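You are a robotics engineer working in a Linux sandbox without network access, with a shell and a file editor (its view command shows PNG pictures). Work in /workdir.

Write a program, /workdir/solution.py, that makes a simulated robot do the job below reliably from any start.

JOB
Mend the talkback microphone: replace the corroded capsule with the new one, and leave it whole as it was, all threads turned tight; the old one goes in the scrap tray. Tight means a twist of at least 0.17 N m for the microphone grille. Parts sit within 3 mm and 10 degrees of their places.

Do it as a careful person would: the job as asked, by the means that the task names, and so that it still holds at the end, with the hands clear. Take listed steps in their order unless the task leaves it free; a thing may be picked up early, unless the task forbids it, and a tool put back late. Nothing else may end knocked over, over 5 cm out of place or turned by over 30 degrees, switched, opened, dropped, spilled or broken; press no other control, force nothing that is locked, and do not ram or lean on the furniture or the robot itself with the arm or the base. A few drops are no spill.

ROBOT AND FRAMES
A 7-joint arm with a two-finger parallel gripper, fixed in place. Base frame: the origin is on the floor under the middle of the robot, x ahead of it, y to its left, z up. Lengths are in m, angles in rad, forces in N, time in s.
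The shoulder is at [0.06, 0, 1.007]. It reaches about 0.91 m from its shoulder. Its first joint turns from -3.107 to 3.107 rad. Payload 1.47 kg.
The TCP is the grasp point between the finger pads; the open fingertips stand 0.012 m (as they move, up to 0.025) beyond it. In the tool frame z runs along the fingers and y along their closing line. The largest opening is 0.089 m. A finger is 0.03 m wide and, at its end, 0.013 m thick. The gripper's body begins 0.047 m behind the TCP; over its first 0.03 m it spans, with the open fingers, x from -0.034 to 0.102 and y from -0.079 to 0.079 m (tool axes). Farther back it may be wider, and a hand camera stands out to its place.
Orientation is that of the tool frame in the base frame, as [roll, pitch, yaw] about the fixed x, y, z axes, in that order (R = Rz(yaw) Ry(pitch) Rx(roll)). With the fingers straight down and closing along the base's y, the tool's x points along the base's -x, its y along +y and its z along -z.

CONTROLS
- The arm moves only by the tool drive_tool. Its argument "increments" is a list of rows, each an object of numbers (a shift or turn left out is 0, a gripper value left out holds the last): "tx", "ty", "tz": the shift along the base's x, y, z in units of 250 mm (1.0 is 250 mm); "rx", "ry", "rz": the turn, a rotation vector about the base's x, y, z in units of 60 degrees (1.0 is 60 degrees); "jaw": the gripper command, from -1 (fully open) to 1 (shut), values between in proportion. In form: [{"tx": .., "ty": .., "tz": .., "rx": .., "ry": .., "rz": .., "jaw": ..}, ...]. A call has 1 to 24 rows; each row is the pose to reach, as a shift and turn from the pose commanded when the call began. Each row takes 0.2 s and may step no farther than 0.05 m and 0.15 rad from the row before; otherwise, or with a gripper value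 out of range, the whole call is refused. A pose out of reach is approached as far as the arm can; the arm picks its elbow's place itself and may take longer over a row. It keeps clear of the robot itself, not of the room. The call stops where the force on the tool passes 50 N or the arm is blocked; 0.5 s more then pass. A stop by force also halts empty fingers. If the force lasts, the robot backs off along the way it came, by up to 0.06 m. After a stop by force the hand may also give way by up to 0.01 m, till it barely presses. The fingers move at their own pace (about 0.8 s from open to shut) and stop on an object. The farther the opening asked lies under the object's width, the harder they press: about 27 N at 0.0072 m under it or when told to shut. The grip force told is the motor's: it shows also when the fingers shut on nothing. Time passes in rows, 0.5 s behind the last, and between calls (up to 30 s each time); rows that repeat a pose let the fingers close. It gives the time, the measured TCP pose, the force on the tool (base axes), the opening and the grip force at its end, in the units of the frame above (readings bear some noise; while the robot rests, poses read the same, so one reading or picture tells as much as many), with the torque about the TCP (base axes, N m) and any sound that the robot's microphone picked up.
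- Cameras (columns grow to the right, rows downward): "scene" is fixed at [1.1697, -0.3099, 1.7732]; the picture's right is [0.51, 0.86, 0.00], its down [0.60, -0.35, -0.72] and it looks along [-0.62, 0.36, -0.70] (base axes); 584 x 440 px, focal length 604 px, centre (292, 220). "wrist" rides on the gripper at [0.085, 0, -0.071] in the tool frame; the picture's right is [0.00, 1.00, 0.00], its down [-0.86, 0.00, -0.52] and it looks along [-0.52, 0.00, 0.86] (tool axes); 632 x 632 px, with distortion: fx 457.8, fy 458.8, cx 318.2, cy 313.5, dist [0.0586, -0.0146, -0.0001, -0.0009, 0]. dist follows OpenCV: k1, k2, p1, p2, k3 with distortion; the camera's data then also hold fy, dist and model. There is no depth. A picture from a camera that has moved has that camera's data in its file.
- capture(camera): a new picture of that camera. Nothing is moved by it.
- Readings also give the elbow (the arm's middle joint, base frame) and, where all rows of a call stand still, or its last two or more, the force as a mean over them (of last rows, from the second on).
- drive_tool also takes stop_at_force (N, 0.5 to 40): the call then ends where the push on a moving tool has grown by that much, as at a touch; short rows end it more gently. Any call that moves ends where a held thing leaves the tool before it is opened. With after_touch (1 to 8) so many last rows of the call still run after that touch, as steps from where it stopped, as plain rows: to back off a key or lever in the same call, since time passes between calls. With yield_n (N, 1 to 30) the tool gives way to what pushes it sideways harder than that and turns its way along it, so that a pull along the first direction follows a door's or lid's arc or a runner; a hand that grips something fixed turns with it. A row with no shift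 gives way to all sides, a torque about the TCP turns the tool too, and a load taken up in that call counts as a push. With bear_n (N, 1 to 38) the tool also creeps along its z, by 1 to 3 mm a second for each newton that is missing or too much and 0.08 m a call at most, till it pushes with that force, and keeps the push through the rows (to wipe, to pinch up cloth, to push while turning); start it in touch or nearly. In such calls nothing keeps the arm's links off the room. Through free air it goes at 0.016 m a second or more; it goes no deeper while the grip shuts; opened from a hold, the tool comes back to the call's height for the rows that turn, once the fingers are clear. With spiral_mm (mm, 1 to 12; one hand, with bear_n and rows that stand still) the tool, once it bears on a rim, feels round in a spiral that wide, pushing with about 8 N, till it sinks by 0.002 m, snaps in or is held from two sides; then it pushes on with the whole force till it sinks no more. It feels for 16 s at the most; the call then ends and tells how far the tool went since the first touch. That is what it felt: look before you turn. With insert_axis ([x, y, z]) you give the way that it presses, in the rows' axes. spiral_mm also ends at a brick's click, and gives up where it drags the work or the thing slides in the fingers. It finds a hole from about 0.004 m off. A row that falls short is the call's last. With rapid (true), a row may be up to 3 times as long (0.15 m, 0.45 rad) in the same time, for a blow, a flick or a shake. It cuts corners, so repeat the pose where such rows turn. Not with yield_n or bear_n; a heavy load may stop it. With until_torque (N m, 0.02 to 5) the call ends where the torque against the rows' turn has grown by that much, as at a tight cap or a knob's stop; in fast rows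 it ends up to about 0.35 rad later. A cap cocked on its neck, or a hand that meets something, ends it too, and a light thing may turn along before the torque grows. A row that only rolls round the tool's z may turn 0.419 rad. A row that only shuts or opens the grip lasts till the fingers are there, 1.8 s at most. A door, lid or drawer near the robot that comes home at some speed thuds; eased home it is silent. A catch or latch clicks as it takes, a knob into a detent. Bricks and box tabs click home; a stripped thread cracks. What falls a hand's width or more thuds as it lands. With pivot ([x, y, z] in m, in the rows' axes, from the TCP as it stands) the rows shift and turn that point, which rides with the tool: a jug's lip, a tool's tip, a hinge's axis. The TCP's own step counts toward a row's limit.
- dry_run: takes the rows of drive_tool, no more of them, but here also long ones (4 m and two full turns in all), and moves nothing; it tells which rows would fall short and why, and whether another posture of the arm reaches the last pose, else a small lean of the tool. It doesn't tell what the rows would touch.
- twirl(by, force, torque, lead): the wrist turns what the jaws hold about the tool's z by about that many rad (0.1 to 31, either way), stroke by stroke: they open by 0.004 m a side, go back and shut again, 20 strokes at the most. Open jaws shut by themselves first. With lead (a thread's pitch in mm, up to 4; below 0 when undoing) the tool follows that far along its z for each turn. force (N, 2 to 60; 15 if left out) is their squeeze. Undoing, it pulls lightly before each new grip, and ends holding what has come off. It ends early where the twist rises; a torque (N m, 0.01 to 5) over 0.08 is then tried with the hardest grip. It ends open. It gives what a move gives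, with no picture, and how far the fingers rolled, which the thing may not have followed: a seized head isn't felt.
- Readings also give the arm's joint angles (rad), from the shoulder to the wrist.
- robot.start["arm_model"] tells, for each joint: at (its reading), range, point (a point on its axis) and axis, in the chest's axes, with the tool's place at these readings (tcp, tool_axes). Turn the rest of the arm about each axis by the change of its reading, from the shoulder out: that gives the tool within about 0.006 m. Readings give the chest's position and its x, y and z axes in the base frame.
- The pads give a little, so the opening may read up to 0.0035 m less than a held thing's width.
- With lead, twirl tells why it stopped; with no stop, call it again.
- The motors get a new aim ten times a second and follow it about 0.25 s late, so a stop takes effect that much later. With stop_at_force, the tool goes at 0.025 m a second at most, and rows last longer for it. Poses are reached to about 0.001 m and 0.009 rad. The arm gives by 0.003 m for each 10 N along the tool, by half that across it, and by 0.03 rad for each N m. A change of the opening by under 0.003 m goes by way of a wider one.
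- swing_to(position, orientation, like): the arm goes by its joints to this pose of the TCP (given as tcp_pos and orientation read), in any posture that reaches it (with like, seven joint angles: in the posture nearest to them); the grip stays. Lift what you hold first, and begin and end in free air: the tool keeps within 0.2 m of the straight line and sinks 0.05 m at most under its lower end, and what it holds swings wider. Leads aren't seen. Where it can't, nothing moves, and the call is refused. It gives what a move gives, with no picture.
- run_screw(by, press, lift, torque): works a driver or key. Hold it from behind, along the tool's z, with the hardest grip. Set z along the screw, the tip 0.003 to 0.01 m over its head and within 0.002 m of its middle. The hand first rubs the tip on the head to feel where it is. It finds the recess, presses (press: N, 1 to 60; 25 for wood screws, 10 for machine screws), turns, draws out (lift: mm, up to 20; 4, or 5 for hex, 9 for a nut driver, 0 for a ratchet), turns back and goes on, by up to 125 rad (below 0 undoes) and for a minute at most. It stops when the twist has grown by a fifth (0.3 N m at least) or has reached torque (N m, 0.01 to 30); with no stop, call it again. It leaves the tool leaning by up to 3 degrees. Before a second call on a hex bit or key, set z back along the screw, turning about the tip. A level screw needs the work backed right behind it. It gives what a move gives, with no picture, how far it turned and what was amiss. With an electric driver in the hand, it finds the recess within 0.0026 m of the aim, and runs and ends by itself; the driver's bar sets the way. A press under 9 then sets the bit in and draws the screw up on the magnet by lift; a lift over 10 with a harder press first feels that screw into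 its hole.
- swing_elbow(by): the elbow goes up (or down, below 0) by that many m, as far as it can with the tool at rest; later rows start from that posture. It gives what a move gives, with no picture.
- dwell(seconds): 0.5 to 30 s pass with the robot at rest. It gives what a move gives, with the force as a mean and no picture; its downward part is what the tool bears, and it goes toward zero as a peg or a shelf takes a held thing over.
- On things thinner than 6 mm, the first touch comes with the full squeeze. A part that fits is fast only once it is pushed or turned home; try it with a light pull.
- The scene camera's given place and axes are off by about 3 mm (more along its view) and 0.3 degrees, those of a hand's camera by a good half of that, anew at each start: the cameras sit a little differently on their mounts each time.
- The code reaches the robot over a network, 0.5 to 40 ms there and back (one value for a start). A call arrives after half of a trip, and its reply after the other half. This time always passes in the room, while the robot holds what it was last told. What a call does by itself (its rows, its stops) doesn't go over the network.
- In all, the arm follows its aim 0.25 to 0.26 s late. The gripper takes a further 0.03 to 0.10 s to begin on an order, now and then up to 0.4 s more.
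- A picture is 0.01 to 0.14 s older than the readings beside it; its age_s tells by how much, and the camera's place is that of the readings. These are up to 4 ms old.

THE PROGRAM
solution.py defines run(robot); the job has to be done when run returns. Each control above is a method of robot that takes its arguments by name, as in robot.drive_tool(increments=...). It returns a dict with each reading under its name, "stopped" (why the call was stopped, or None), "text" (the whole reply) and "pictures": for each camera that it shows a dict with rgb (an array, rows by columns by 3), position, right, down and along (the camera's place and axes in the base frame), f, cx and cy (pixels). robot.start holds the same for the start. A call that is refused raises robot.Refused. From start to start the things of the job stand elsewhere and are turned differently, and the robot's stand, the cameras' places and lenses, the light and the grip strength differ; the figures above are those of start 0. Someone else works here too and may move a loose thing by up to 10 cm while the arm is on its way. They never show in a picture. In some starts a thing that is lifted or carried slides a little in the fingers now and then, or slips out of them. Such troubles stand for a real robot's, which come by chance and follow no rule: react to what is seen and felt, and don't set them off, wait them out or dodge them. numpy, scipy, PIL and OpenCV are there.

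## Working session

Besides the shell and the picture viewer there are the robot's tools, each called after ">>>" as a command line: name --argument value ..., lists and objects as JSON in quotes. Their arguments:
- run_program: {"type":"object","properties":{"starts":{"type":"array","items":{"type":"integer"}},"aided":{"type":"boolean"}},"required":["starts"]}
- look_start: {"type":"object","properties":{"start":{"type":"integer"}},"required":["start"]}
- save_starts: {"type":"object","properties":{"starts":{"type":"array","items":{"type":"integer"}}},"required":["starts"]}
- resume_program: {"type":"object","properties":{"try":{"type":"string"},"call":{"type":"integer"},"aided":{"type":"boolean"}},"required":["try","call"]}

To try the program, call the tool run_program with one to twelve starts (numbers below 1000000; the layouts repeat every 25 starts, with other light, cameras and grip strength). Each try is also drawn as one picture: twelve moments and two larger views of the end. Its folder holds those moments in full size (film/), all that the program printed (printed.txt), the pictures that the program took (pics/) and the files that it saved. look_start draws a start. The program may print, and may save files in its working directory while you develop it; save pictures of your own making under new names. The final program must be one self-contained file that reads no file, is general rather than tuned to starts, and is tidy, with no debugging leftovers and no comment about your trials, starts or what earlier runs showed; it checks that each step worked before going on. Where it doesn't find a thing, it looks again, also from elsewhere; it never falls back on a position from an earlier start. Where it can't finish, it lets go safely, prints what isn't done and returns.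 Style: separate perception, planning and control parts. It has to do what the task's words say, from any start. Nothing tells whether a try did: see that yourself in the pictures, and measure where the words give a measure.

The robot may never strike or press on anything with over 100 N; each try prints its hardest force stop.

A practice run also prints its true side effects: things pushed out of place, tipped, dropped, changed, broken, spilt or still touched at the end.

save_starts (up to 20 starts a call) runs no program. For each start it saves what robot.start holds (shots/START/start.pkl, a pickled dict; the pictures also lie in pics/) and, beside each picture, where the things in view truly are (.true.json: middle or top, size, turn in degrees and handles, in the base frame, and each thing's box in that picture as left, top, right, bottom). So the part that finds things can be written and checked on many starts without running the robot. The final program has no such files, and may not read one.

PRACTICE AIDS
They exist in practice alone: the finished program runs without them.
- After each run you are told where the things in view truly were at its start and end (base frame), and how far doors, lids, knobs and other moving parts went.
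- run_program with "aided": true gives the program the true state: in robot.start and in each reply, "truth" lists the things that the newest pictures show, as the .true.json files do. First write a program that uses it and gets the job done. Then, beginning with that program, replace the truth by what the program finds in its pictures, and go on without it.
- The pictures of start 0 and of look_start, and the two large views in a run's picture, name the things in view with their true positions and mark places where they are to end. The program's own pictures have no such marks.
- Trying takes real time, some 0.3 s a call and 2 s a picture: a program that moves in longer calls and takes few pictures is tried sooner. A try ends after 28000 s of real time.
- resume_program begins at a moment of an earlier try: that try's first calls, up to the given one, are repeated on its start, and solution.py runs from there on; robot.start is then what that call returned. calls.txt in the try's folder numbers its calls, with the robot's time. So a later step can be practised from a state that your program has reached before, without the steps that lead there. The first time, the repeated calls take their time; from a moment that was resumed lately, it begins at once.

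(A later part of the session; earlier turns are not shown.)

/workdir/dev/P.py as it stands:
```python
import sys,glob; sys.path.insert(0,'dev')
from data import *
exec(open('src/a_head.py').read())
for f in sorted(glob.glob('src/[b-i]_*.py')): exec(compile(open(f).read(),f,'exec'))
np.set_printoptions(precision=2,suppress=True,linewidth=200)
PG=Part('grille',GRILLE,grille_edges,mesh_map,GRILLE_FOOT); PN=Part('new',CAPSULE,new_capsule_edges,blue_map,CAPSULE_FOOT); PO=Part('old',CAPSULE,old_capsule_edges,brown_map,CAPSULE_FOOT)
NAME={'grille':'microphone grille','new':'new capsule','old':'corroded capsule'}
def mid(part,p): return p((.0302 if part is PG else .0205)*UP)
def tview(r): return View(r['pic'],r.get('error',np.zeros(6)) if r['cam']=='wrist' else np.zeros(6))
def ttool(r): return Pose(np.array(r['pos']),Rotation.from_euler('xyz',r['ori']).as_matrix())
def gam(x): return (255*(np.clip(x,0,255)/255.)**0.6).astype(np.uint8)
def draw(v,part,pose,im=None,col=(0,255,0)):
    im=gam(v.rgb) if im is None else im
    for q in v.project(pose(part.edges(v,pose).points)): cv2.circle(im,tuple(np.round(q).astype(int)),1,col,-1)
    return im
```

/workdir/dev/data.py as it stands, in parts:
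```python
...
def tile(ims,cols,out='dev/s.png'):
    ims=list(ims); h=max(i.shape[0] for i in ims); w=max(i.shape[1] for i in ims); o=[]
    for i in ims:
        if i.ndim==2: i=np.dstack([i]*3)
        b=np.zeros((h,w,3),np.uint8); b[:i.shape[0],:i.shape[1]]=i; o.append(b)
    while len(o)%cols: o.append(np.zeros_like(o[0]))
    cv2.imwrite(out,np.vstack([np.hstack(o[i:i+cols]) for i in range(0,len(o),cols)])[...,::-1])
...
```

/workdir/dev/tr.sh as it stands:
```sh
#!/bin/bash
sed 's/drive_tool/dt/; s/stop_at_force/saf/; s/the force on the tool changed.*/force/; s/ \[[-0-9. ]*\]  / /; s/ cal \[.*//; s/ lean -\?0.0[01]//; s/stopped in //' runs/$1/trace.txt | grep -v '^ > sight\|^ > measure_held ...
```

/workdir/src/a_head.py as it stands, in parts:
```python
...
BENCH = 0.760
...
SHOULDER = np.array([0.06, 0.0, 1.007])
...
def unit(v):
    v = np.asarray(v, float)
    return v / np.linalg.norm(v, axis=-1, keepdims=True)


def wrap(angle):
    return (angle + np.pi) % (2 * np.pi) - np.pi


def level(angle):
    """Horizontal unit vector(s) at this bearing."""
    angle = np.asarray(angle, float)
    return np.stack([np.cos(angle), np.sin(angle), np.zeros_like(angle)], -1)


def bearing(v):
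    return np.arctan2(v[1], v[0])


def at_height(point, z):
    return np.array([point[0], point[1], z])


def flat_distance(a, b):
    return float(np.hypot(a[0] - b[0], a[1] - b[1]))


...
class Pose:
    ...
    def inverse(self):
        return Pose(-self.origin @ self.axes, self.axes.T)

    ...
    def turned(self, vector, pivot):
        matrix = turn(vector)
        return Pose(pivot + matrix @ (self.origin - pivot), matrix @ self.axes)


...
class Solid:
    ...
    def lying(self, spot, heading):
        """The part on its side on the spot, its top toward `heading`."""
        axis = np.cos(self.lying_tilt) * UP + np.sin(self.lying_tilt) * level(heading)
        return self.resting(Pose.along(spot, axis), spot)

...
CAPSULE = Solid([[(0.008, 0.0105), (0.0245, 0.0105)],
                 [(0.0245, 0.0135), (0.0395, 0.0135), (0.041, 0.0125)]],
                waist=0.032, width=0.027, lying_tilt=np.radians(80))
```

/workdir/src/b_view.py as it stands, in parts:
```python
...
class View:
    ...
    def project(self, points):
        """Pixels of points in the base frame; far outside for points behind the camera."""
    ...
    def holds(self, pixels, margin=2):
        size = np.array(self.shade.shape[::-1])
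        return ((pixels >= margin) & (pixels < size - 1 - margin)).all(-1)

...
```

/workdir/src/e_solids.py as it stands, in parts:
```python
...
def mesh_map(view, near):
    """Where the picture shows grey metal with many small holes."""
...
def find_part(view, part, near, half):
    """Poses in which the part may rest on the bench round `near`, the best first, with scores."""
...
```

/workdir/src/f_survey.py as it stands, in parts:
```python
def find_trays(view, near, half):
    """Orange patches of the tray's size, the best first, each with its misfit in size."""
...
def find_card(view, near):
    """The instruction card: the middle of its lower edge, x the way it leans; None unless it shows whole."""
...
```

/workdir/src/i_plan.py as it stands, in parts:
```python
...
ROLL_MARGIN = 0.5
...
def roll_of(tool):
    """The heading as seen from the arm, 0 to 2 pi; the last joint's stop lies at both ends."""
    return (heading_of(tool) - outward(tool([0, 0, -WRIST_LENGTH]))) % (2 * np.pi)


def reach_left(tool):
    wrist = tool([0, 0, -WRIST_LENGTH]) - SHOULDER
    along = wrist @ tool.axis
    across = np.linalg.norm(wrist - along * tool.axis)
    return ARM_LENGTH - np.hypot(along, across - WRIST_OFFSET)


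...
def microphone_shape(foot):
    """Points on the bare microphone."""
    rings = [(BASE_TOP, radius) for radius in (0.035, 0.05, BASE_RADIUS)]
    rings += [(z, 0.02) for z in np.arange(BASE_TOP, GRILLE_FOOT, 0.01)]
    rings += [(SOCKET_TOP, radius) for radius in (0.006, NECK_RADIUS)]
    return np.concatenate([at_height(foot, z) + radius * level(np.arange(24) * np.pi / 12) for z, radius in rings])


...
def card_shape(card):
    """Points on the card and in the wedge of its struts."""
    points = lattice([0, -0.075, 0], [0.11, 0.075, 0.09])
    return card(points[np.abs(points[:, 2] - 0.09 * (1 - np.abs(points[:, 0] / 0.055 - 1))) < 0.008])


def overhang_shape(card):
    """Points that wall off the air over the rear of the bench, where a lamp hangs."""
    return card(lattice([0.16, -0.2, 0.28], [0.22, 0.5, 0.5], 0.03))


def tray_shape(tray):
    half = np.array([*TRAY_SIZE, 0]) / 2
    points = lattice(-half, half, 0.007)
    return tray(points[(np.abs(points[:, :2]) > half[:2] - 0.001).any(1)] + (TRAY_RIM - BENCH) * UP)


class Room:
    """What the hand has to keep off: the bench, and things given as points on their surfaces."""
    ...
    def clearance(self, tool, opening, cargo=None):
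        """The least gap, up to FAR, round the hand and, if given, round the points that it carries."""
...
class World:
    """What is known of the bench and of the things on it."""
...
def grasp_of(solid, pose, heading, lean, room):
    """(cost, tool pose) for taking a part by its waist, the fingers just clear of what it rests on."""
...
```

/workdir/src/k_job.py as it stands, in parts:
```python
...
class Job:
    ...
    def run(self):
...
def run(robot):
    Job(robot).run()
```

```bash
cd /workdir; for r in 26 29 30 38; do ls runs/034_start$r/film | tail -3 | tr '\n' ' '; done; W=150 dev/tr.sh 034_start30 | grep -n 'FORCED' ; W=150 dev/tr.sh 034_start30 | sed -n '/FORCED/,$p' | head -60
```

```text
09_293s.png 10_369s.png 11_442s.png 09_192s.png 10_232s.png 11_274s.png 09_813s.png 10_951s.png 11_1095s.png 09_307s.png 10_383s.png 11_464s.png 57:FORCED DROP
FORCED DROP
   94 dt 3 {'saf': 8} [578.5 272.2 944.6] roll 5.74 F [-0.7, 0.5, 0.5] Tz -0.01 w 0.0492   
   95 dt 1  [578.6 272.2 944.6] roll 5.75 F [-0.1, 0.0, 0.0] Tz 0.01 w 0.0634  thud 
   96 dt 1  [579.1 272.3 944.6] roll 5.75 F [-0.1, -0.5, -0.2] Tz 0.0 w 0.0002   
 !  take_off the part slipped out of the fingers
   97 dt 1  [579.1 272.4 944.7] roll 5.75 F [0.0, -0.2, -0.1] Tz 0.01 w 0.0002   
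   98 dt 1  [579.1 272.3 944.7] roll 5.75 F [0.1, 1.0, 0.0] Tz -0.01 w 0.0148   
   99 dt 2 {'saf': 12} [579.1 272.2 949.5] roll 5.75 F [-0.5, 0.5, 0.5] Tz 0.01 w 0.0148   
== search grille
   100 dt 1  [578.4 272.  949.4] roll 5.75 F [0.8, -0.2, -0.2] Tz 0.02 w 0.0889   
   102 dt 2  [567.5 272.  949.8] roll 5.78 F [0.2, 0.0, -0.3] Tz 0.04 w 0.0889   
   102 dt 1 {'saf': 8} [567.1 273.1 949.8] roll 5.79 F [0.6, 0.0, -1.0] Tz -0.02 w 0.0889   
   pic 7
 < sight_microphone [567.1 272. ] err [0.1 0. ]
   106 dt 10  [567.2 271.1 949.9] roll 4.75 F [-0.1, 0.0, -0.4] Tz -0.02 w 0.0889 
   107 dt 1 {'saf': 8} [566.9 272.2 949.4] roll 4.74 F [1.0, 0.3, 0.8] Tz -0.01 w 0.0889   
   pic 8
 < sight_microphone [566.9 272.1] err [-0.1  0.1]
   119 dt 14  [ 490.1  226.7 1099.8] roll 5.68 F [0.4, 0.0, 0.3] Tz 0.02 w 0.0889 
   120 dt 1 {'saf': 8} [ 490.4  225.6 1100.2] roll 5.68 F [-0.4, -0.4, -0.4] Tz 0.02 w 0.0889   
   pic 9
   130 dt 22  [ 522.   270.5 1101.6] roll 3.14 lean -0.15 F [0.0, -0.2, 0.6] Tz -0.01 w 0.0889 
   131 dt 7  [ 532.   286.3 1101.5] roll 2.22 lean -0.20 F [-0.7, 0.4, -0.4] Tz -0.02 w 0.0889 
   136 dt 18 {'saf': 8} [ 528.6  287.8 1013.7] roll 2.22 lean -0.20 F [0.5, 0.0, 0.2] Tz 0.02 w 0.0889 
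   pic 10
 > inspect grille
   143 dt 3  [ 559.2  272.6 1013. ] roll 2.29 F [-0.3, 0.3, 0.1] Tz 0.0 w 0.0889   
   148 dt 22 {'saf': 8} [559.9 274.5 905.1] roll 2.29 F [0.1, 0.4, 0.0] Tz 0.01 w 0.0889 
   150 dt 5 {'saf': 8} [558.9 274.2 881. ] roll 2.29 F [-0.3, -0.4, -0.3] Tz -0.02 w 0.0889 
   pic 11
   154 dt 10  [558.6 272.9 881.7] roll 1.25 F [-0.4, 0.1, 0.2] Tz 0.0 w 0.0889 
   155 dt 1 {'saf': 8} [559.6 273.3 879.4] roll 1.25 F [0.2, -0.1, -0.6] Tz -0.02 w 0.0889   
   pic 12
 < inspect None
   168 dt 22  [ 539.   253.1 1020.6] roll 3.23 F [0.5, -0.8, 1.0] Tz 0.02 w 0.0889 
   170 dt 6  [ 544.5  254.  1019.5] roll 3.94 F [-0.2, 0.6, 0.1] Tz -0.03 w 0.0889 
   172 dt 8 {'saf': 8} [ 578.6  272.2 1020.1] roll 3.92 F [0.9, 0.5, -0.3] Tz -0.05 w 0.0889 
   pic 13
   180 dt 15  [ 579.4  272.2 1021.3] roll 5.50 F [-1.1, 0.3, 0.4] Tz 0.01 w 0.0889 
   181 dt 1 {'saf': 8} [ 579.3  272.  1018.9] roll 5.50 F [-0.5, -0.8, -0.5] Tz -0.01 w 0.0889   
   pic 14
   192 dt 22  [ 544.   253.3 1020.4] roll 3.14 F [1.0, 0.2, 0.6] Tz 0.0 w 0.0889 
   197 dt 20  [ 544.3  253.  1019.9] roll 0.79 F [-0.1, 0.0, -0.5] Tz -0.03 w 0.0889 
   199 dt 8 {'saf': 8} [ 577.9  272.8 1020.2] roll 0.78 F [-0.3, -0.8, -0.6] Tz 0.0 w 0.0889 
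   pic 15
   209 dt 22  [ 478.   347.8 1099.8] roll 2.86 F [-0.1, -0.5, 0.3] Tz -0.02 w 0.0889 
   214 dt 22  [ 353.6  399.1 1099.5] roll 5.25 F [0.3, 0.0, 0.5] Tz 0.01 w 0.0889 
   215 dt 4  [ 329.6  404.3 1100.5] roll 5.69 F [-0.8, 0.5, 0.7] Tz -0.01 w 0.0889 
   216 dt 1 {'saf': 8} [ 330.7  404.4 1099.3] roll 5.68 F [-0.5, 0.5, 0.2] Tz 0.01 w 0.0889   
   pic 16
 > inspect grille
   226 dt 22  [ 489.4  374.1 1189.1] roll 4.06 lean -0.34 F [0.1, 0.0, 0.2] Tz 0.0 w 0.0889 
   230 dt 13  [ 664.4  340.5 1189.8] roll 2.51 lean -0.60 F [-0.9, 0.7, -0.4] Tz 0.0 w 0.0889 
   235 dt 22 {'saf': 8} [ 688.6  349.9 1083.2] roll 2.52 lean -0.60 F [0.2, -0.4, -0.4] Tz -0.01 w 0.0889 
   240 dt 22 {'saf': 8} [711.2 364.1 978.3] roll 2.52 lean -0.60 F [0.1, 0.3, -0.7] Tz 0.02 w 0.0889 
   244 dt 22 {'saf': 8} [733.8 376.4 872.9] roll 2.53 lean -0.60 F [0.3, -0.5, 1.1] Tz -0.01 w 0.0889 
   245 dt 2 {'saf': 8} [735.6 376.8 862.8] roll 2.53 lean -0.60 F [0.7, 0.3, -0.5] Tz 0.01 w 0.0889   
   pic 17
 !  inspect there is no place to look from
   250 dt 12 {'saf': 12} [735.5 378.2 922.9] roll 2.53 lean -0.60 F [0.2, 0.0, 0.8] Tz 0.01 w 0.0889 
```

View /workdir/runs/034_start30/film.png

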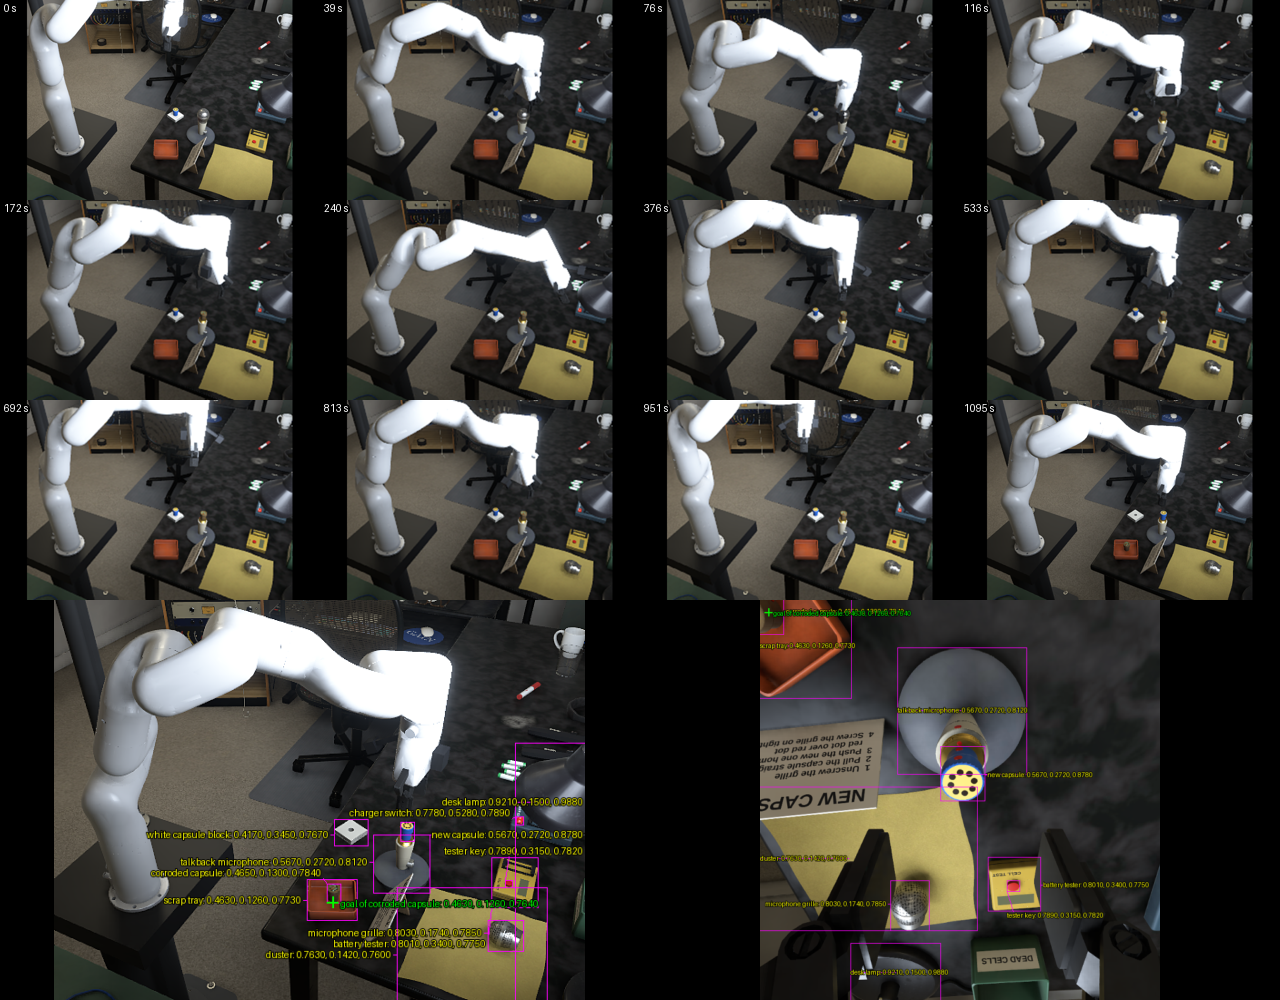

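```bash
cd /workdir; cat > dev/t30.py <<'E'
exec(open('dev/P.py').read())
R=run('runs/034_start30')
ims=[]
for k in range(9,22):
    r=R[k-2]; v=tview(r)
    t=[x for x in (r['truth'] or []) if x['name']=='microphone grille']
    p=np.array([0.803,0.174,0.785]); px=v.project(p)
    f=find_part(v,PG,np.array([0.578,0.272,0.94]),0.45)
    print(k,'in view',v.holds(px),px,t[0]['centre'] if t else None,[(np.round(mid(PG,q)*1000),round(s,2)) for q,s in f[:3]])
    if v.holds(px,40):
        x,y=px.astype(int); m=mesh_map(v,np.array([0.578,0.272,BENCH]))
        ims+= [cv2.resize(gam(v.rgb)[y-40:y+40,x-40:x+40],(240,240)), cv2.resize(np.dstack([m*255]*3).astype(np.uint8)[y-40:y+40,x-40:x+40],(240,240))]
tile(ims,6)
E
python3 dev/t30.py; W=120 dev/tr.sh 034_start30 | grep '^ [<>!]\|^==' | sed -n 1,60p | cut -c1-110
```

```text
9 in view True [308.53 432.71] [0.803, 0.174, 0.785] [(array([618.,  91., 786.]), 0.6), (array([1009.,  213.,  786.]), 0.47), (array([947.,  68., 786.]), 0.39)]
10 in view False [ 385.83 -405.42] [0.803, 0.174, 0.785] [(array([558., 275., 787.]), 1.31), (array([587., 154., 787.]), 0.76), (array([588., 150., 786.]), 0.76)]
11 in view False [ 442.22 -414.19] [0.803, 0.174, 0.785] [(array([408., 341., 785.]), 0.19), (array([551., 174., 789.]), 0.18), (array([486., 431., 786.]), 0.12)]
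12 in view False [-381.21 -261.93] [0.803, 0.174, 0.785] [(array([420., 283., 785.]), 0.31), (array([667., 439., 787.]), 0.19), (array([558., 434., 786.]), 0.06)]
13 in view False [681.27 212.89] [0.803, 0.174, 0.785] [(array([554., 242., 786.]), 0.77), (array([586.,  86., 790.]), 0.74), (array([ 359., -197.,  785.]), 0.33)]
14 in view True [291.54 440.8 ] [0.803, 0.174, 0.785] [(array([614.,  45., 786.]), 0.58), (array([581., 159., 786.]), 0.55), (array([956., 283., 785.]), 0.49)]
15 in view False [-81.52 128.73] [0.803, 0.174, 0.785] [(array([872., 605., 784.]), 0.6), (array([820., 543., 785.]), 0.46), (array([827., 602., 785.]), 0.44)]
16 in view False [ -7.75 460.53] [0.803, 0.174, 0.785] [(array([795., 377., 786.]), 0.93), (array([845., 617., 785.]), 0.67), (array([857., 552., 786.]), 0.58)]
17 in view False [848.84 235.26] [0.803, 0.174, 0.785] [(array([730., 261., 786.]), 0.47)]
18 in view False [645.58 267.84] [0.803, 0.174, 0.785] [(array([579., 139., 785.]), 0.66), (array([953.,  57., 785.]), 0.4), (array([656.,  -8., 785.]), 0.34)]
19 in view False [-411.02  355.13] [0.803, 0.174, 0.785] [(array([655., 579., 787.]), 0.23), (array([385., 373., 786.]), 0.19), (array([701., 599., 789.]), 0.09)]
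20 in view True [254.97 515.22] [0.803, 0.174, 0.785] [(array([579., 137., 783.]), 0.73), (array([801., 174., 784.]), 0.55), (array([619.,  96., 786.]), 0.53)]
21 in view True [582.46 447.1 ] [0.803, 0.174, 0.785] [(array([603., 107., 785.]), 0.67), (array([610.,  33., 784.]), 0.66), (array([603., 107., 785.]), 0.66)]
== survey
 > calibrate
 < sight_microphone [570.  275.5] err [3.  3.5]
 < sight_microphone [564.  268.7] err [-3.  -3.3]
 < calibrate [567.  272.1] err [0.  0.1]
== take_off grille
 < sight_microphone [567.2 272. ] err [0.2 0. ]
 !  take_off the part slipped out of the fingers
== search grille
 < sight_microphone [567.1 272. ] err [0.1 0. ]
 < sight_microphone [566.9 272.1] err [-0.1  0.1]
 > inspect grille
 < inspect None
 > inspect grille
 !  inspect there is no place to look from
 !  search the grille is nowhere to be seen
== search grille
 < sight_microphone [567.2 272.2] err [0.2 0.2]
 < sight_microphone [567.2 272.1] err [0.2 0.1]
 > inspect grille
 < inspect None
 !  search the grille is nowhere to be seen
== search grille
 < sight_microphone [567.3 272.1] err [0.3 0.1]
 < sight_microphone [567.3 272. ] err [ 0.3 -0. ]
 > inspect grille
 < inspect None
 !  search the grille is nowhere to be seen
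== search grille
 < sight_microphone [567.3 272.2] err [0.3 0.2]
 < sight_microphone [567.3 272. ] err [0.3 0. ]
 > inspect grille
 < inspect None
 !  search the grille is nowhere to be seen
== search grille
 < sight_microphone [567.3 272.1] err [0.3 0.1]
 < sight_microphone [567.4 272. ] err [0.4 0. ]
 > inspect grille
 < inspect None
 !  search the grille is nowhere to be seen
== search grille
 < sight_microphone [567.2 272.2] err [0.2 0.2]
 < sight_microphone [567.  271.8] err [-0.  -0.2]
 > inspect grille
 < inspect None
 !  search the grille is nowhere to be seen
== scrap corroded capsule
 > confirm corroded capsule
 < sight_microphone [567.2 272.2] err [0.2 0.2]
 < confirm at [567. 272. 858.] tilt 0.1 err [0.1 0.4 0.4] tilt* 0 dyaw 178
 > confirm corroded capsule
 < confirm at [466. 130. 764.] tilt 0.1 err [ 0.8 -0.4  0.7] tilt* 0 dyaw 178
== plug_in new capsule
 > measure_socket
 < sight_microphone [567.  272.3] err [-0.   0.3]
 < sight_socket [567.  272.3] err [-0.   0.3] sock [ 0.3 -0.2] -178.0
 < sight_microphone [567.3 271.8] err [ 0.3 -0.2] sock [ 0.3 -0.2] -178.0
 < sight_socket [567.3 271.8] err [ 0.3 -0.2] sock [-0.5  0. ] -177.2
 < measure_socket [567.3 271.8] err [ 0.3 -0.2] sock [-0.3  0.2] -177.2
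 > measure_new
```

View /workdir/dev/s.png

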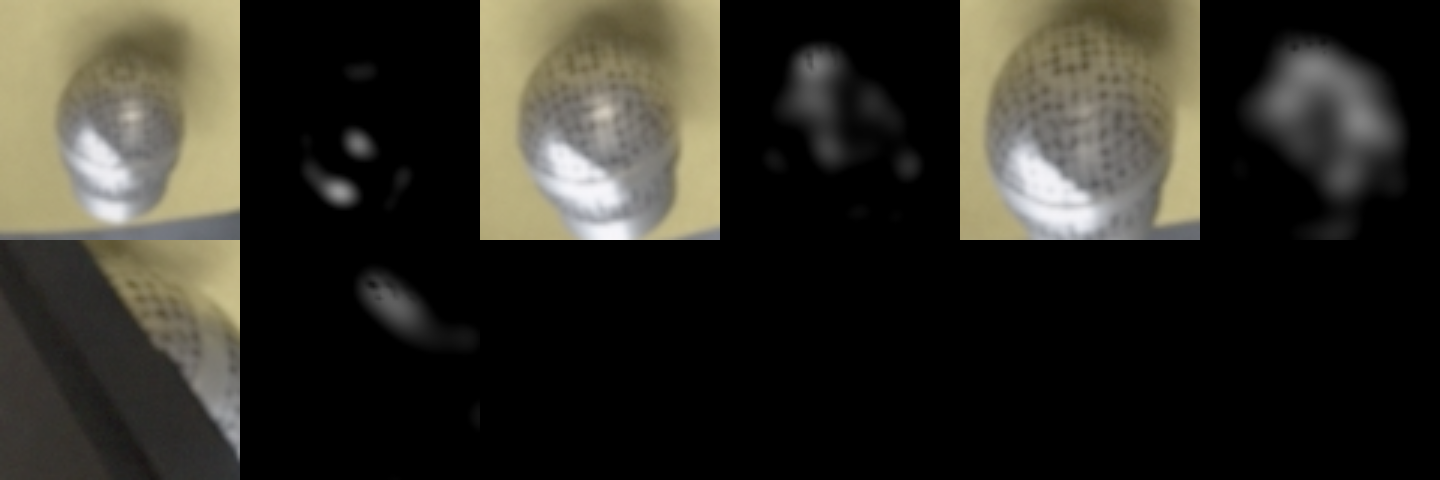

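```bash
cd /workdir; cat > dev/tcrop.py <<'E'
exec(open('dev/P.py').read())
from PIL import Image
ims=[]
for s in (26,29,38):
    a=np.array(Image.open(f'runs/034_start{s}/film.png').convert('RGB'))
    ims.append(a[600:1000,50:590].copy())
tile(ims,3)
E
python3 dev/tcrop.py; for r in 26 29 38; do echo "-- $r"; W=150 dev/tr.sh 034_start$r | sed -n '/FORCED/,$p' | grep '^ [<!]\|^==' | grep -v sight_ | head -24| cut -c1-130; done
```

```text
-- 26
 !  scrap the part slipped out of the fingers
== search corroded capsule
 < inspect at [684.  87. 769.] tilt 80.3 err [-3.2 -7.4 -0. ] tilt* 83 dyaw -79
 < search at [684.  87. 769.] tilt 80.3 err [-3.2 -7.4 -0. ] tilt* 83 dyaw -79
== scrap corroded capsule
 !  scrap there is no way to take the corroded capsule
== scrap corroded capsule
 !  scrap there is no way to take the corroded capsule
== scrap corroded capsule
 !  scrap there is no way to take the corroded capsule
== scrap corroded capsule
 !  scrap there is no way to take the corroded capsule
== scrap corroded capsule
 !  scrap there is no way to take the corroded capsule
== plug_in new capsule
 < measure_socket [622.7 204.2] err [0.7 0.2] sock [-0.2  0. ] 148.2
 < measure_new at [637. 364. 766.] tilt 0.0 err [0.6 0.2 0.8] tilt* 0 dyaw 0
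 < confirm at [637. 364. 766.] tilt 0.0 err [0.7 0.2 0.9] tilt* 0 dyaw 0
 < measure_held held [ 0.1  0.3 42. ] [  -0.4   -0.5 -100. ] at [647. 183. 881.] tilt 0.4 err [0.3 0.1 0.8] tilt* 0 dyaw 0
 < measure_held held [ 0.1  0.2 42. ] [  -0.3   -0.5 -100. ] at [623. 203. 874.] tilt 0.0 err [ 0.2 -0.6  0.3] tilt* 0 dyaw -0
 < confirm at [623. 204. 857.] tilt 0.0 err [ 0.5  0.1 -0.1] tilt* 0 dyaw -0
== put_on grille
 < confirm at [563. 298. 760.] tilt 0.9 err [0.1 0.5 0.6] tilt* 0 dyaw 108
 < measure_held held [ 0.8  0.1 42.3] [  -1.8    0.1 -100. ] at [647. 185. 914.] tilt 0.4 err [ 0.1  0.  -0.6] tilt* 1 dyaw 108
-- 29
 !  plug_in the part slipped out of the fingers
== search new capsule
 < inspect at [763. 252. 771.] tilt 81.5 err [ 0.5 -0.2  1.9] tilt* 83 dyaw -71
 < search at [763. 252. 771.] tilt 81.5 err [ 0.5 -0.2  1.9] tilt* 83 dyaw -71
== stand_up new capsule
 !  stand_up there is no way to take the new capsule
== stand_up new capsule
 !  stand_up there is no way to take the new capsule
== stand_up new capsule
 !  stand_up there is no way to take the new capsule
== stand_up new capsule
 !  stand_up there is no way to take the new capsule
== stand_up new capsule
 !  stand_up there is no way to take the new capsule
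== stand_up new capsule
 !  stand_up there is no way to take the new capsule
-- 38
 !  plug_in the part slipped out of the fingers
== search new capsule
 < inspect at [639. 387. 769.] tilt 82.4 err [ 0.4 -0.4  0.2] tilt* 83 dyaw 109
 < search at [639. 387. 769.] tilt 82.4 err [ 0.4 -0.4  0.2] tilt* 83 dyaw 109
== stand_up new capsule
 < confirm at [639. 386. 769.] tilt 82.5 err [-0.2 -0.5  0.1] tilt* 83 dyaw 109
 < confirm at [535. 318. 769.] tilt 80.1 err [0.7 1.2 0.5] tilt* 83 dyaw 113
== stand_up new capsule
 < confirm at [534. 317. 769.] tilt 80.2 err [-0.1  0.9  0.3] tilt* 83 dyaw 112
 < confirm at [617. 149. 760.] tilt 0.0 err [0.  0.2 0.8] tilt* 0 dyaw 0
== plug_in new capsule
 < measure_socket [567.2 257.6] err [0.2 0.6] sock [-0.2 -0. ] -167.6
 !  measure_new the new capsule does not show clearly
 !  plug_in the new capsule does not show clearly
== search new capsule
 < inspect at [618.  25. 770.] tilt 82.3 err [0.1 0.5 1.1] tilt* 83 dyaw 103
 < search at [618.  25. 770.] tilt 82.3 err [0.1 0.5 1.1] tilt* 83 dyaw 103
== stand_up new capsule
 !  stand_up there is no way to take the new capsule
== stand_up new capsule
 !  stand_up there is no way to take the new capsule
== stand_up new capsule
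 !  stand_up there is no way to take the new capsule
== stand_up new capsule
```

View /workdir/dev/s.png

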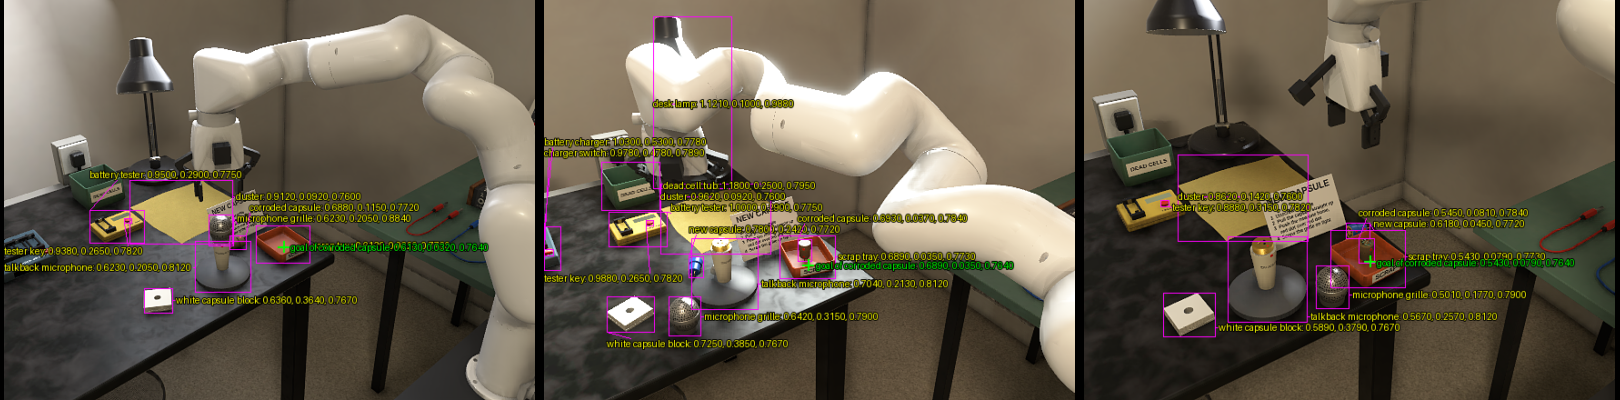

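```bash
cd /workdir; cat > dev/t38.py <<'E'
exec(open('dev/P.py').read())
R=run('runs/034_start38')
for k,r in enumerate(R):
    t=[x for x in (r['truth'] or []) if x['name']=='new capsule']
    print(k+2,r['label'],np.round(r['pos'],3),t and (t[0]['centre'],t[0].get('tilt')))
E
python3 dev/t38.py | tail -14; W=150 dev/tr.sh 034_start38 | sed -n '/confirm at \[617/,/does not show/p' | cut -c1-130 | head -40; cat runs/034_start38/calls.txt | head -3
```

```text
16 search [0.49 0.29 1.1 ] ([0.658, 0.394, 0.772], 83)
17 search [0.65 0.4  0.88] ([0.658, 0.394, 0.772], 83)
18 search [0.67 0.38 0.88] ([0.658, 0.394, 0.772], 83)
19 stand_up [0.67 0.4  0.83] ([0.658, 0.394, 0.772], 83)
20 stand_up [0.51 0.34 0.84] ([0.521, 0.332, 0.772], 83)
21 stand_up [0.51 0.35 0.83] ([0.521, 0.332, 0.772], 83)
22 stand_up [0.61 0.14 0.85] ([0.617, 0.149, 0.78], 0)
23 plug_in [0.57 0.26 0.95] ([0.617, 0.149, 0.78], 0)
24 plug_in [0.57 0.26 0.95] ([0.617, 0.149, 0.78], 0)
25 plug_in [0.62 0.15 0.85] ([0.618, 0.045, 0.772], 83)
26 plug_in [0.62 0.15 0.85] ([0.618, 0.045, 0.772], 83)
27 search [0.52 0.12 1.1 ] ([0.618, 0.045, 0.772], 83)
28 search [0.62 0.06 0.88] ([0.618, 0.045, 0.772], 83)
29 search [0.62 0.06 0.88] ([0.618, 0.045, 0.772], 83)
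 < confirm at [617. 149. 760.] tilt 0.0 err [0.  0.2 0.8] tilt* 0 dyaw 0
== plug_in new capsule
 > measure_socket
   374 dt 9  [568.8 259.3 949.9] roll 0.70 F [-0.1, 0.2, 0.3] Tz -0.02 w 0.0457 
   376 dt 1 {'saf': 8} [565.8 257.4 949.7] roll 0.71 F [0.5, 0.0, 1.0] Tz -0.02 w 0.0457   
   pic 23
 < sight_microphone [566.9 257.8] err [-0.1  0.8] sock [-0.1 -0.4] -167.9
 < sight_socket [566.9 257.8] err [-0.1  0.8] sock [-0.   0.1] -167.5
   383 dt 22  [567.1 256.3 949.5] roll 3.14 F [0.0, 0.0, -0.4] Tz 0.02 w 0.0457 
   384 dt 1  [566.1 256.  949.4] roll 3.26 F [1.3, -0.8, 0.0] Tz -0.01 w 0.0457   
   385 dt 1 {'saf': 8} [567.2 258.5 949.2] roll 3.25 F [-0.1, 0.2, 0.2] Tz -0.02 w 0.0457   
   pic 24
 < sight_microphone [567.2 257.6] err [0.2 0.6] sock [-0.   0.1] -167.5
 < sight_socket [567.2 257.6] err [0.2 0.6] sock [-0.2 -0.3] -167.6
 < measure_socket [567.2 257.6] err [0.2 0.6] sock [-0.2 -0. ] -167.6
 > measure_new
   391 dt 18  [618.1 148.5 949.3] roll 5.43 F [0.0, 0.4, -0.2] Tz -0.02 w 0.0457 
   396 dt 21 {'saf': 8} [617.1 150.  847.3] roll 5.44 F [0.1, 0.1, 0.9] Tz -0.01 w 0.0457 
   pic 25
   402 dt 22  [616.9 149.4 847.7] roll 2.96 F [-0.9, 0.4, -0.2] Tz -0.02 w 0.0457 
   406 dt 18  [616.1 149.  847.7] roll 0.85 F [0.3, -0.7, 1.0] Tz -0.01 w 0.0457 
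   407 dt 1 {'saf': 8} [617.3 149.4 848. ] roll 0.85 F [0.6, -0.1, -0.2] Tz 0.01 w 0.0457   
   pic 26
 !  measure_new the new capsule does not show clearly
1 0.8 s drive_tool
2 0.8 s capture
3 3.2 s swing_to
```

```bash
cd /workdir; cat dev/tstand.py | head -60; cat > dev/them.py <<'E'
exec(open('dev/P.py').read())
def world_of(name):
    R=run(name); w=World(); T={}
    for r in R:
        for t in r['truth'] or []: T[t['name']]=t
    w.foot=at_height(T['talkback microphone']['centre'],BENCH)
    for r in R[:6]:
        if r['cam']=='wrist':
            v=tview(r); w.card=w.card or find_card(v,w.foot)
            f=[t for t,m in find_trays(v,w.foot,.35) if m<.025]
            w.tray=w.tray or (f[0] if f else None)
    w.block=np.array(T['white capsule block']['centre'])
    return w,T
for s,pn,foot in ((26,'old',[687,94,769]),(29,'new',[763,252,769]),(38,'new',[618,25,769])):
    w,T=world_of(f'runs/034_start{s}')
    part=getattr(w,pn); c=np.array(T['corroded capsule' if pn=='old' else 'new capsule']['centre'])
    foot=np.array(foot)/1000; part.pose=CAPSULE.lying(at_height(c+0.0115*unit(c-foot),BENCH),bearing(c-foot))
    print(s,'waist',part.waist,'in card',w.card.inverse()(part.waist),'axis in card',np.degrees(wrap(bearing(part.pose.axis)-bearing(w.card.axes[:,0]))),'tray',w.tray.inverse()(part.waist),'mic',part.waist-w.foot, 'r',flat_distance(part.waist,SHOULDER))
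    shapes=dict(mic=microphone_shape(w.foot),tray=tray_shape(w.tray),card=card_shape(w.card),over=overhang_shape(w.card))
    for op in (0.049,0.037):
        res=[]
        for h in bearing(part.pose.axis)+np.array([0,np.pi]):
          for skew in (0,.35,-.35,.7,-.7):
            for lean in np.arange(-11,8)/10:
              for side in (0,.2,-.2,.4,-.4):
                tool=grasp_of(CAPSULE,part.pose,h+skew,lean,Room([],[]))[1]
                tool=tool.turned(side*level(h+skew),part.waist)
                if reach_left(tool)<.004 or not ROLL_MARGIN<roll_of(tool)<2*np.pi-ROLL_MARGIN: continue
                g={k:Room([p],[]).clearance(tool,op) for k,p in shapes.items()}
                res.append((round(1000*min(g.values()),1),min(g,key=g.get),round(roll_of(tool),2),skew,lean,side))
        res.sort(reverse=True); print('  op',op,len(res),[r for r in res if r[-1]==0][:3],'\n     side',res[:3])
E
python3 dev/them.py
```

```text
exec(open('dev/P.py').read())
import time,collections
from multiprocessing import Pool
def world_of(d):
    R=run(d); r=[r for r in R if r['cam']=='wrist'][0]; v=tview(r); w=World(); T=r['T']
    w.foot=at_height(T['talkback microphone']['centre'],BENCH); w.card=find_card(v,w.foot)
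    w.tray=[t for t,m in find_trays(v,w.foot,.35)][0]; w.block=np.array(T['new capsule']['centre'])
    w.bench=BenchMap(v,w.foot,finger_mask(v,ttool(r),r['width'])); return w,ttool(r)
def one(d):
    w,start=world_of(d); rng=np.random.default_rng(int(d.split('start')[1])); out=[]
    for trial in range(8):
        part=(w.grille,w.new)[trial%2]; w.grille.pose=w.new.pose=None
        gs=w.rest_spots(w.grille)[0][1]
        if part is w.new: w.grille.pose=Pose.along(gs)
        else: w.new.pose=Pose.along(at_height(w.foot,CAPSULE_FOOT))
        c=w.block if part is w.new else gs
        while True:
            spot=at_height(c,BENCH)+rng.uniform(0.02,.12)*level(rng.uniform(0,7))
            col,row_=((spot-w.bench.plan.corner)[:2]/.003).astype(int)
            if w.bench.room[row_,col]>.025 and flat_distance(spot,gs)>(.05 if part is w.new else 0): break
        up=part is w.new and trial%4==3
        part.pose=part.solid.resting(Pose.along(spot,-UP),spot) if up else part.solid.lying(spot,rng.uniform(0,7))
        t0=time.time(); res='loop'
        for move in range(4):
            room=w.room(part); spots=w.rest_spots(part); plan=plan_transfer(part,room,resting_goals(part.solid,spots,0),start)
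            if plan: res=move+1; break
            plan=plan_transfer(part,room,righting_goals(part,spots,room),start)
            if not plan: res='stuck%d r%.2f'%(move,flat_distance(spot,SHOULDER)); break
            p=plan[1]*plan[0].inverse()*part.pose
            part.pose=part.solid.lying(at_height(p(part.solid.waist*UP),BENCH),bearing(p.axis)+rng.normal(0,.1))
        out.append((part.name[:3]+('U' if up else ''),res,time.time()-t0))
    return out
if __name__=='__main__':
    ds=sorted(glob.glob('runs/030_*'))+['runs/029_start%d'%s for s in (2,5,7,8,9,11,16,17,20)]
    with Pool(2) as p: O=sum(p.map(one,ds),[])
    print(sorted(collections.Counter((a,str(b)) for a,b,c in O).items())); print(np.percentile([c for a,b,c in O],[50,90,100]))
26 waist [0.69 0.13 0.77] in card [-0.02  0.06  0.01] axis in card 87.70602657534754 tray [ 0.09 -0.07  0.01] mic [ 0.07 -0.08  0.01] r 0.6411195396807141
  op 0.049 691 [(np.float64(0.0), 'tray', np.float64(5.15), 0.35, np.float64(-1.1), 0), (np.float64(0.0), 'tray', np.float64(5.13), 0.35, np.float64(-1.0), 0), (np.float64(0.0), 'tray', np.float64(5.11), 0.35, np.float64(-0.9), 0)] 
     side [(np.float64(1.2), 'card', np.float64(1.6), 0.35, np.float64(-0.2), -0.4), (np.float64(1.1), 'card', np.float64(1.55), 0.35, np.float64(-0.3), -0.4), (np.float64(0.9), 'tray', np.float64(0.95), -0.35, np.float64(0.2), -0.4)]
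  op 0.037 691 [(np.float64(0.0), 'tray', np.float64(5.15), 0.35, np.float64(-1.1), 0), (np.float64(0.0), 'tray', np.float64(5.13), 0.35, np.float64(-1.0), 0), (np.float64(0.0), 'tray', np.float64(5.11), 0.35, np.float64(-0.9), 0)] 
     side [(np.float64(3.1), 'tray', np.float64(1.93), 0.7, np.float64(-0.4), -0.4), (np.float64(1.1), 'card', np.float64(1.55), 0.35, np.float64(-0.3), -0.4), (np.float64(0.6), 'tray', np.float64(1.98), 0.7, np.float64(-0.3), -0.4)]
29 waist [0.79 0.24 0.77] in card [0.03 0.17 0.01] axis in card -30.3339748958842 tray [ 0.22 -0.04  0.01] mic [0.09 0.02 0.01] r 0.7670818719257138
  op 0.049 264 [(np.float64(9.3), 'mic', np.float64(2.99), 0.7, np.float64(-0.2), 0), (np.float64(0.4), 'mic', np.float64(2.98), 0.7, np.float64(-0.3), 0), (np.float64(0.0), 'mic', np.float64(5.74), 0.35, np.float64(0.3), 0)] 
     side [(np.float64(9.3), 'mic', np.float64(2.99), 0.7, np.float64(-0.2), 0), (np.float64(3.5), 'mic', np.float64(2.84), 0.7, np.float64(-0.3), 0.4), (np.float64(1.6), 'mic', np.float64(2.91), 0.7, np.float64(-0.3), 0.2)]
  op 0.037 264 [(np.float64(9.3), 'mic', np.float64(2.99), 0.7, np.float64(-0.2), 0), (np.float64(0.4), 'mic', np.float64(2.98), 0.7, np.float64(-0.3), 0), (np.float64(0.0), 'mic', np.float64(5.74), 0.35, np.float64(0.3), 0)] 
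     side [(np.float64(9.3), 'mic', np.float64(2.99), 0.7, np.float64(-0.2), 0), (np.float64(3.5), 'mic', np.float64(2.84), 0.7, np.float64(-0.3), 0.4), (np.float64(1.6), 'mic', np.float64(2.91), 0.7, np.float64(-0.3), 0.2)]
38 waist [0.62 0.06 0.77] in card [-0.04 -0.06  0.01] axis in card 90.43357727525496 tray [-0.03 -0.07  0.01] mic [ 0.05 -0.2   0.01] r 0.5608403417894611
  op 0.049 897 [(np.float64(1.5), 'tray', np.float64(4.52), 0, np.float64(0.2), 0), (np.float64(1.5), 'tray', np.float64(1.38), 0, np.float64(-0.2), 0), (np.float64(1.3), 'tray', np.float64(4.57), 0, np.float64(0.1), 0)] 
     side [(np.float64(6.2), 'tray', np.float64(1.2), 0, np.float64(-0.5), -0.4), (np.float64(5.9), 'tray', np.float64(1.24), 0, np.float64(-0.4), -0.4), (np.float64(5.3), 'tray', np.float64(1.29), 0, np.float64(-0.3), -0.4)]
  op 0.037 897 [(np.float64(0.0), 'tray', np.float64(5.55), 0.7, np.float64(-0.9), 0), (np.float64(0.0), 'tray', np.float64(5.54), 0.7, np.float64(-0.8), 0), (np.float64(0.0), 'tray', np.float64(5.52), 0.7, np.float64(-0.7), 0)] 
     side [(np.float64(2.9), 'tray', np.float64(4.48), 0, np.float64(0.2), 0.4), (np.float64(2.9), 'tray', np.float64(1.34), 0, np.float64(-0.2), -0.4), (np.float64(2.6), 'tray', np.float64(1.29), 0, np.float64(-0.3), -0.4)]
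```

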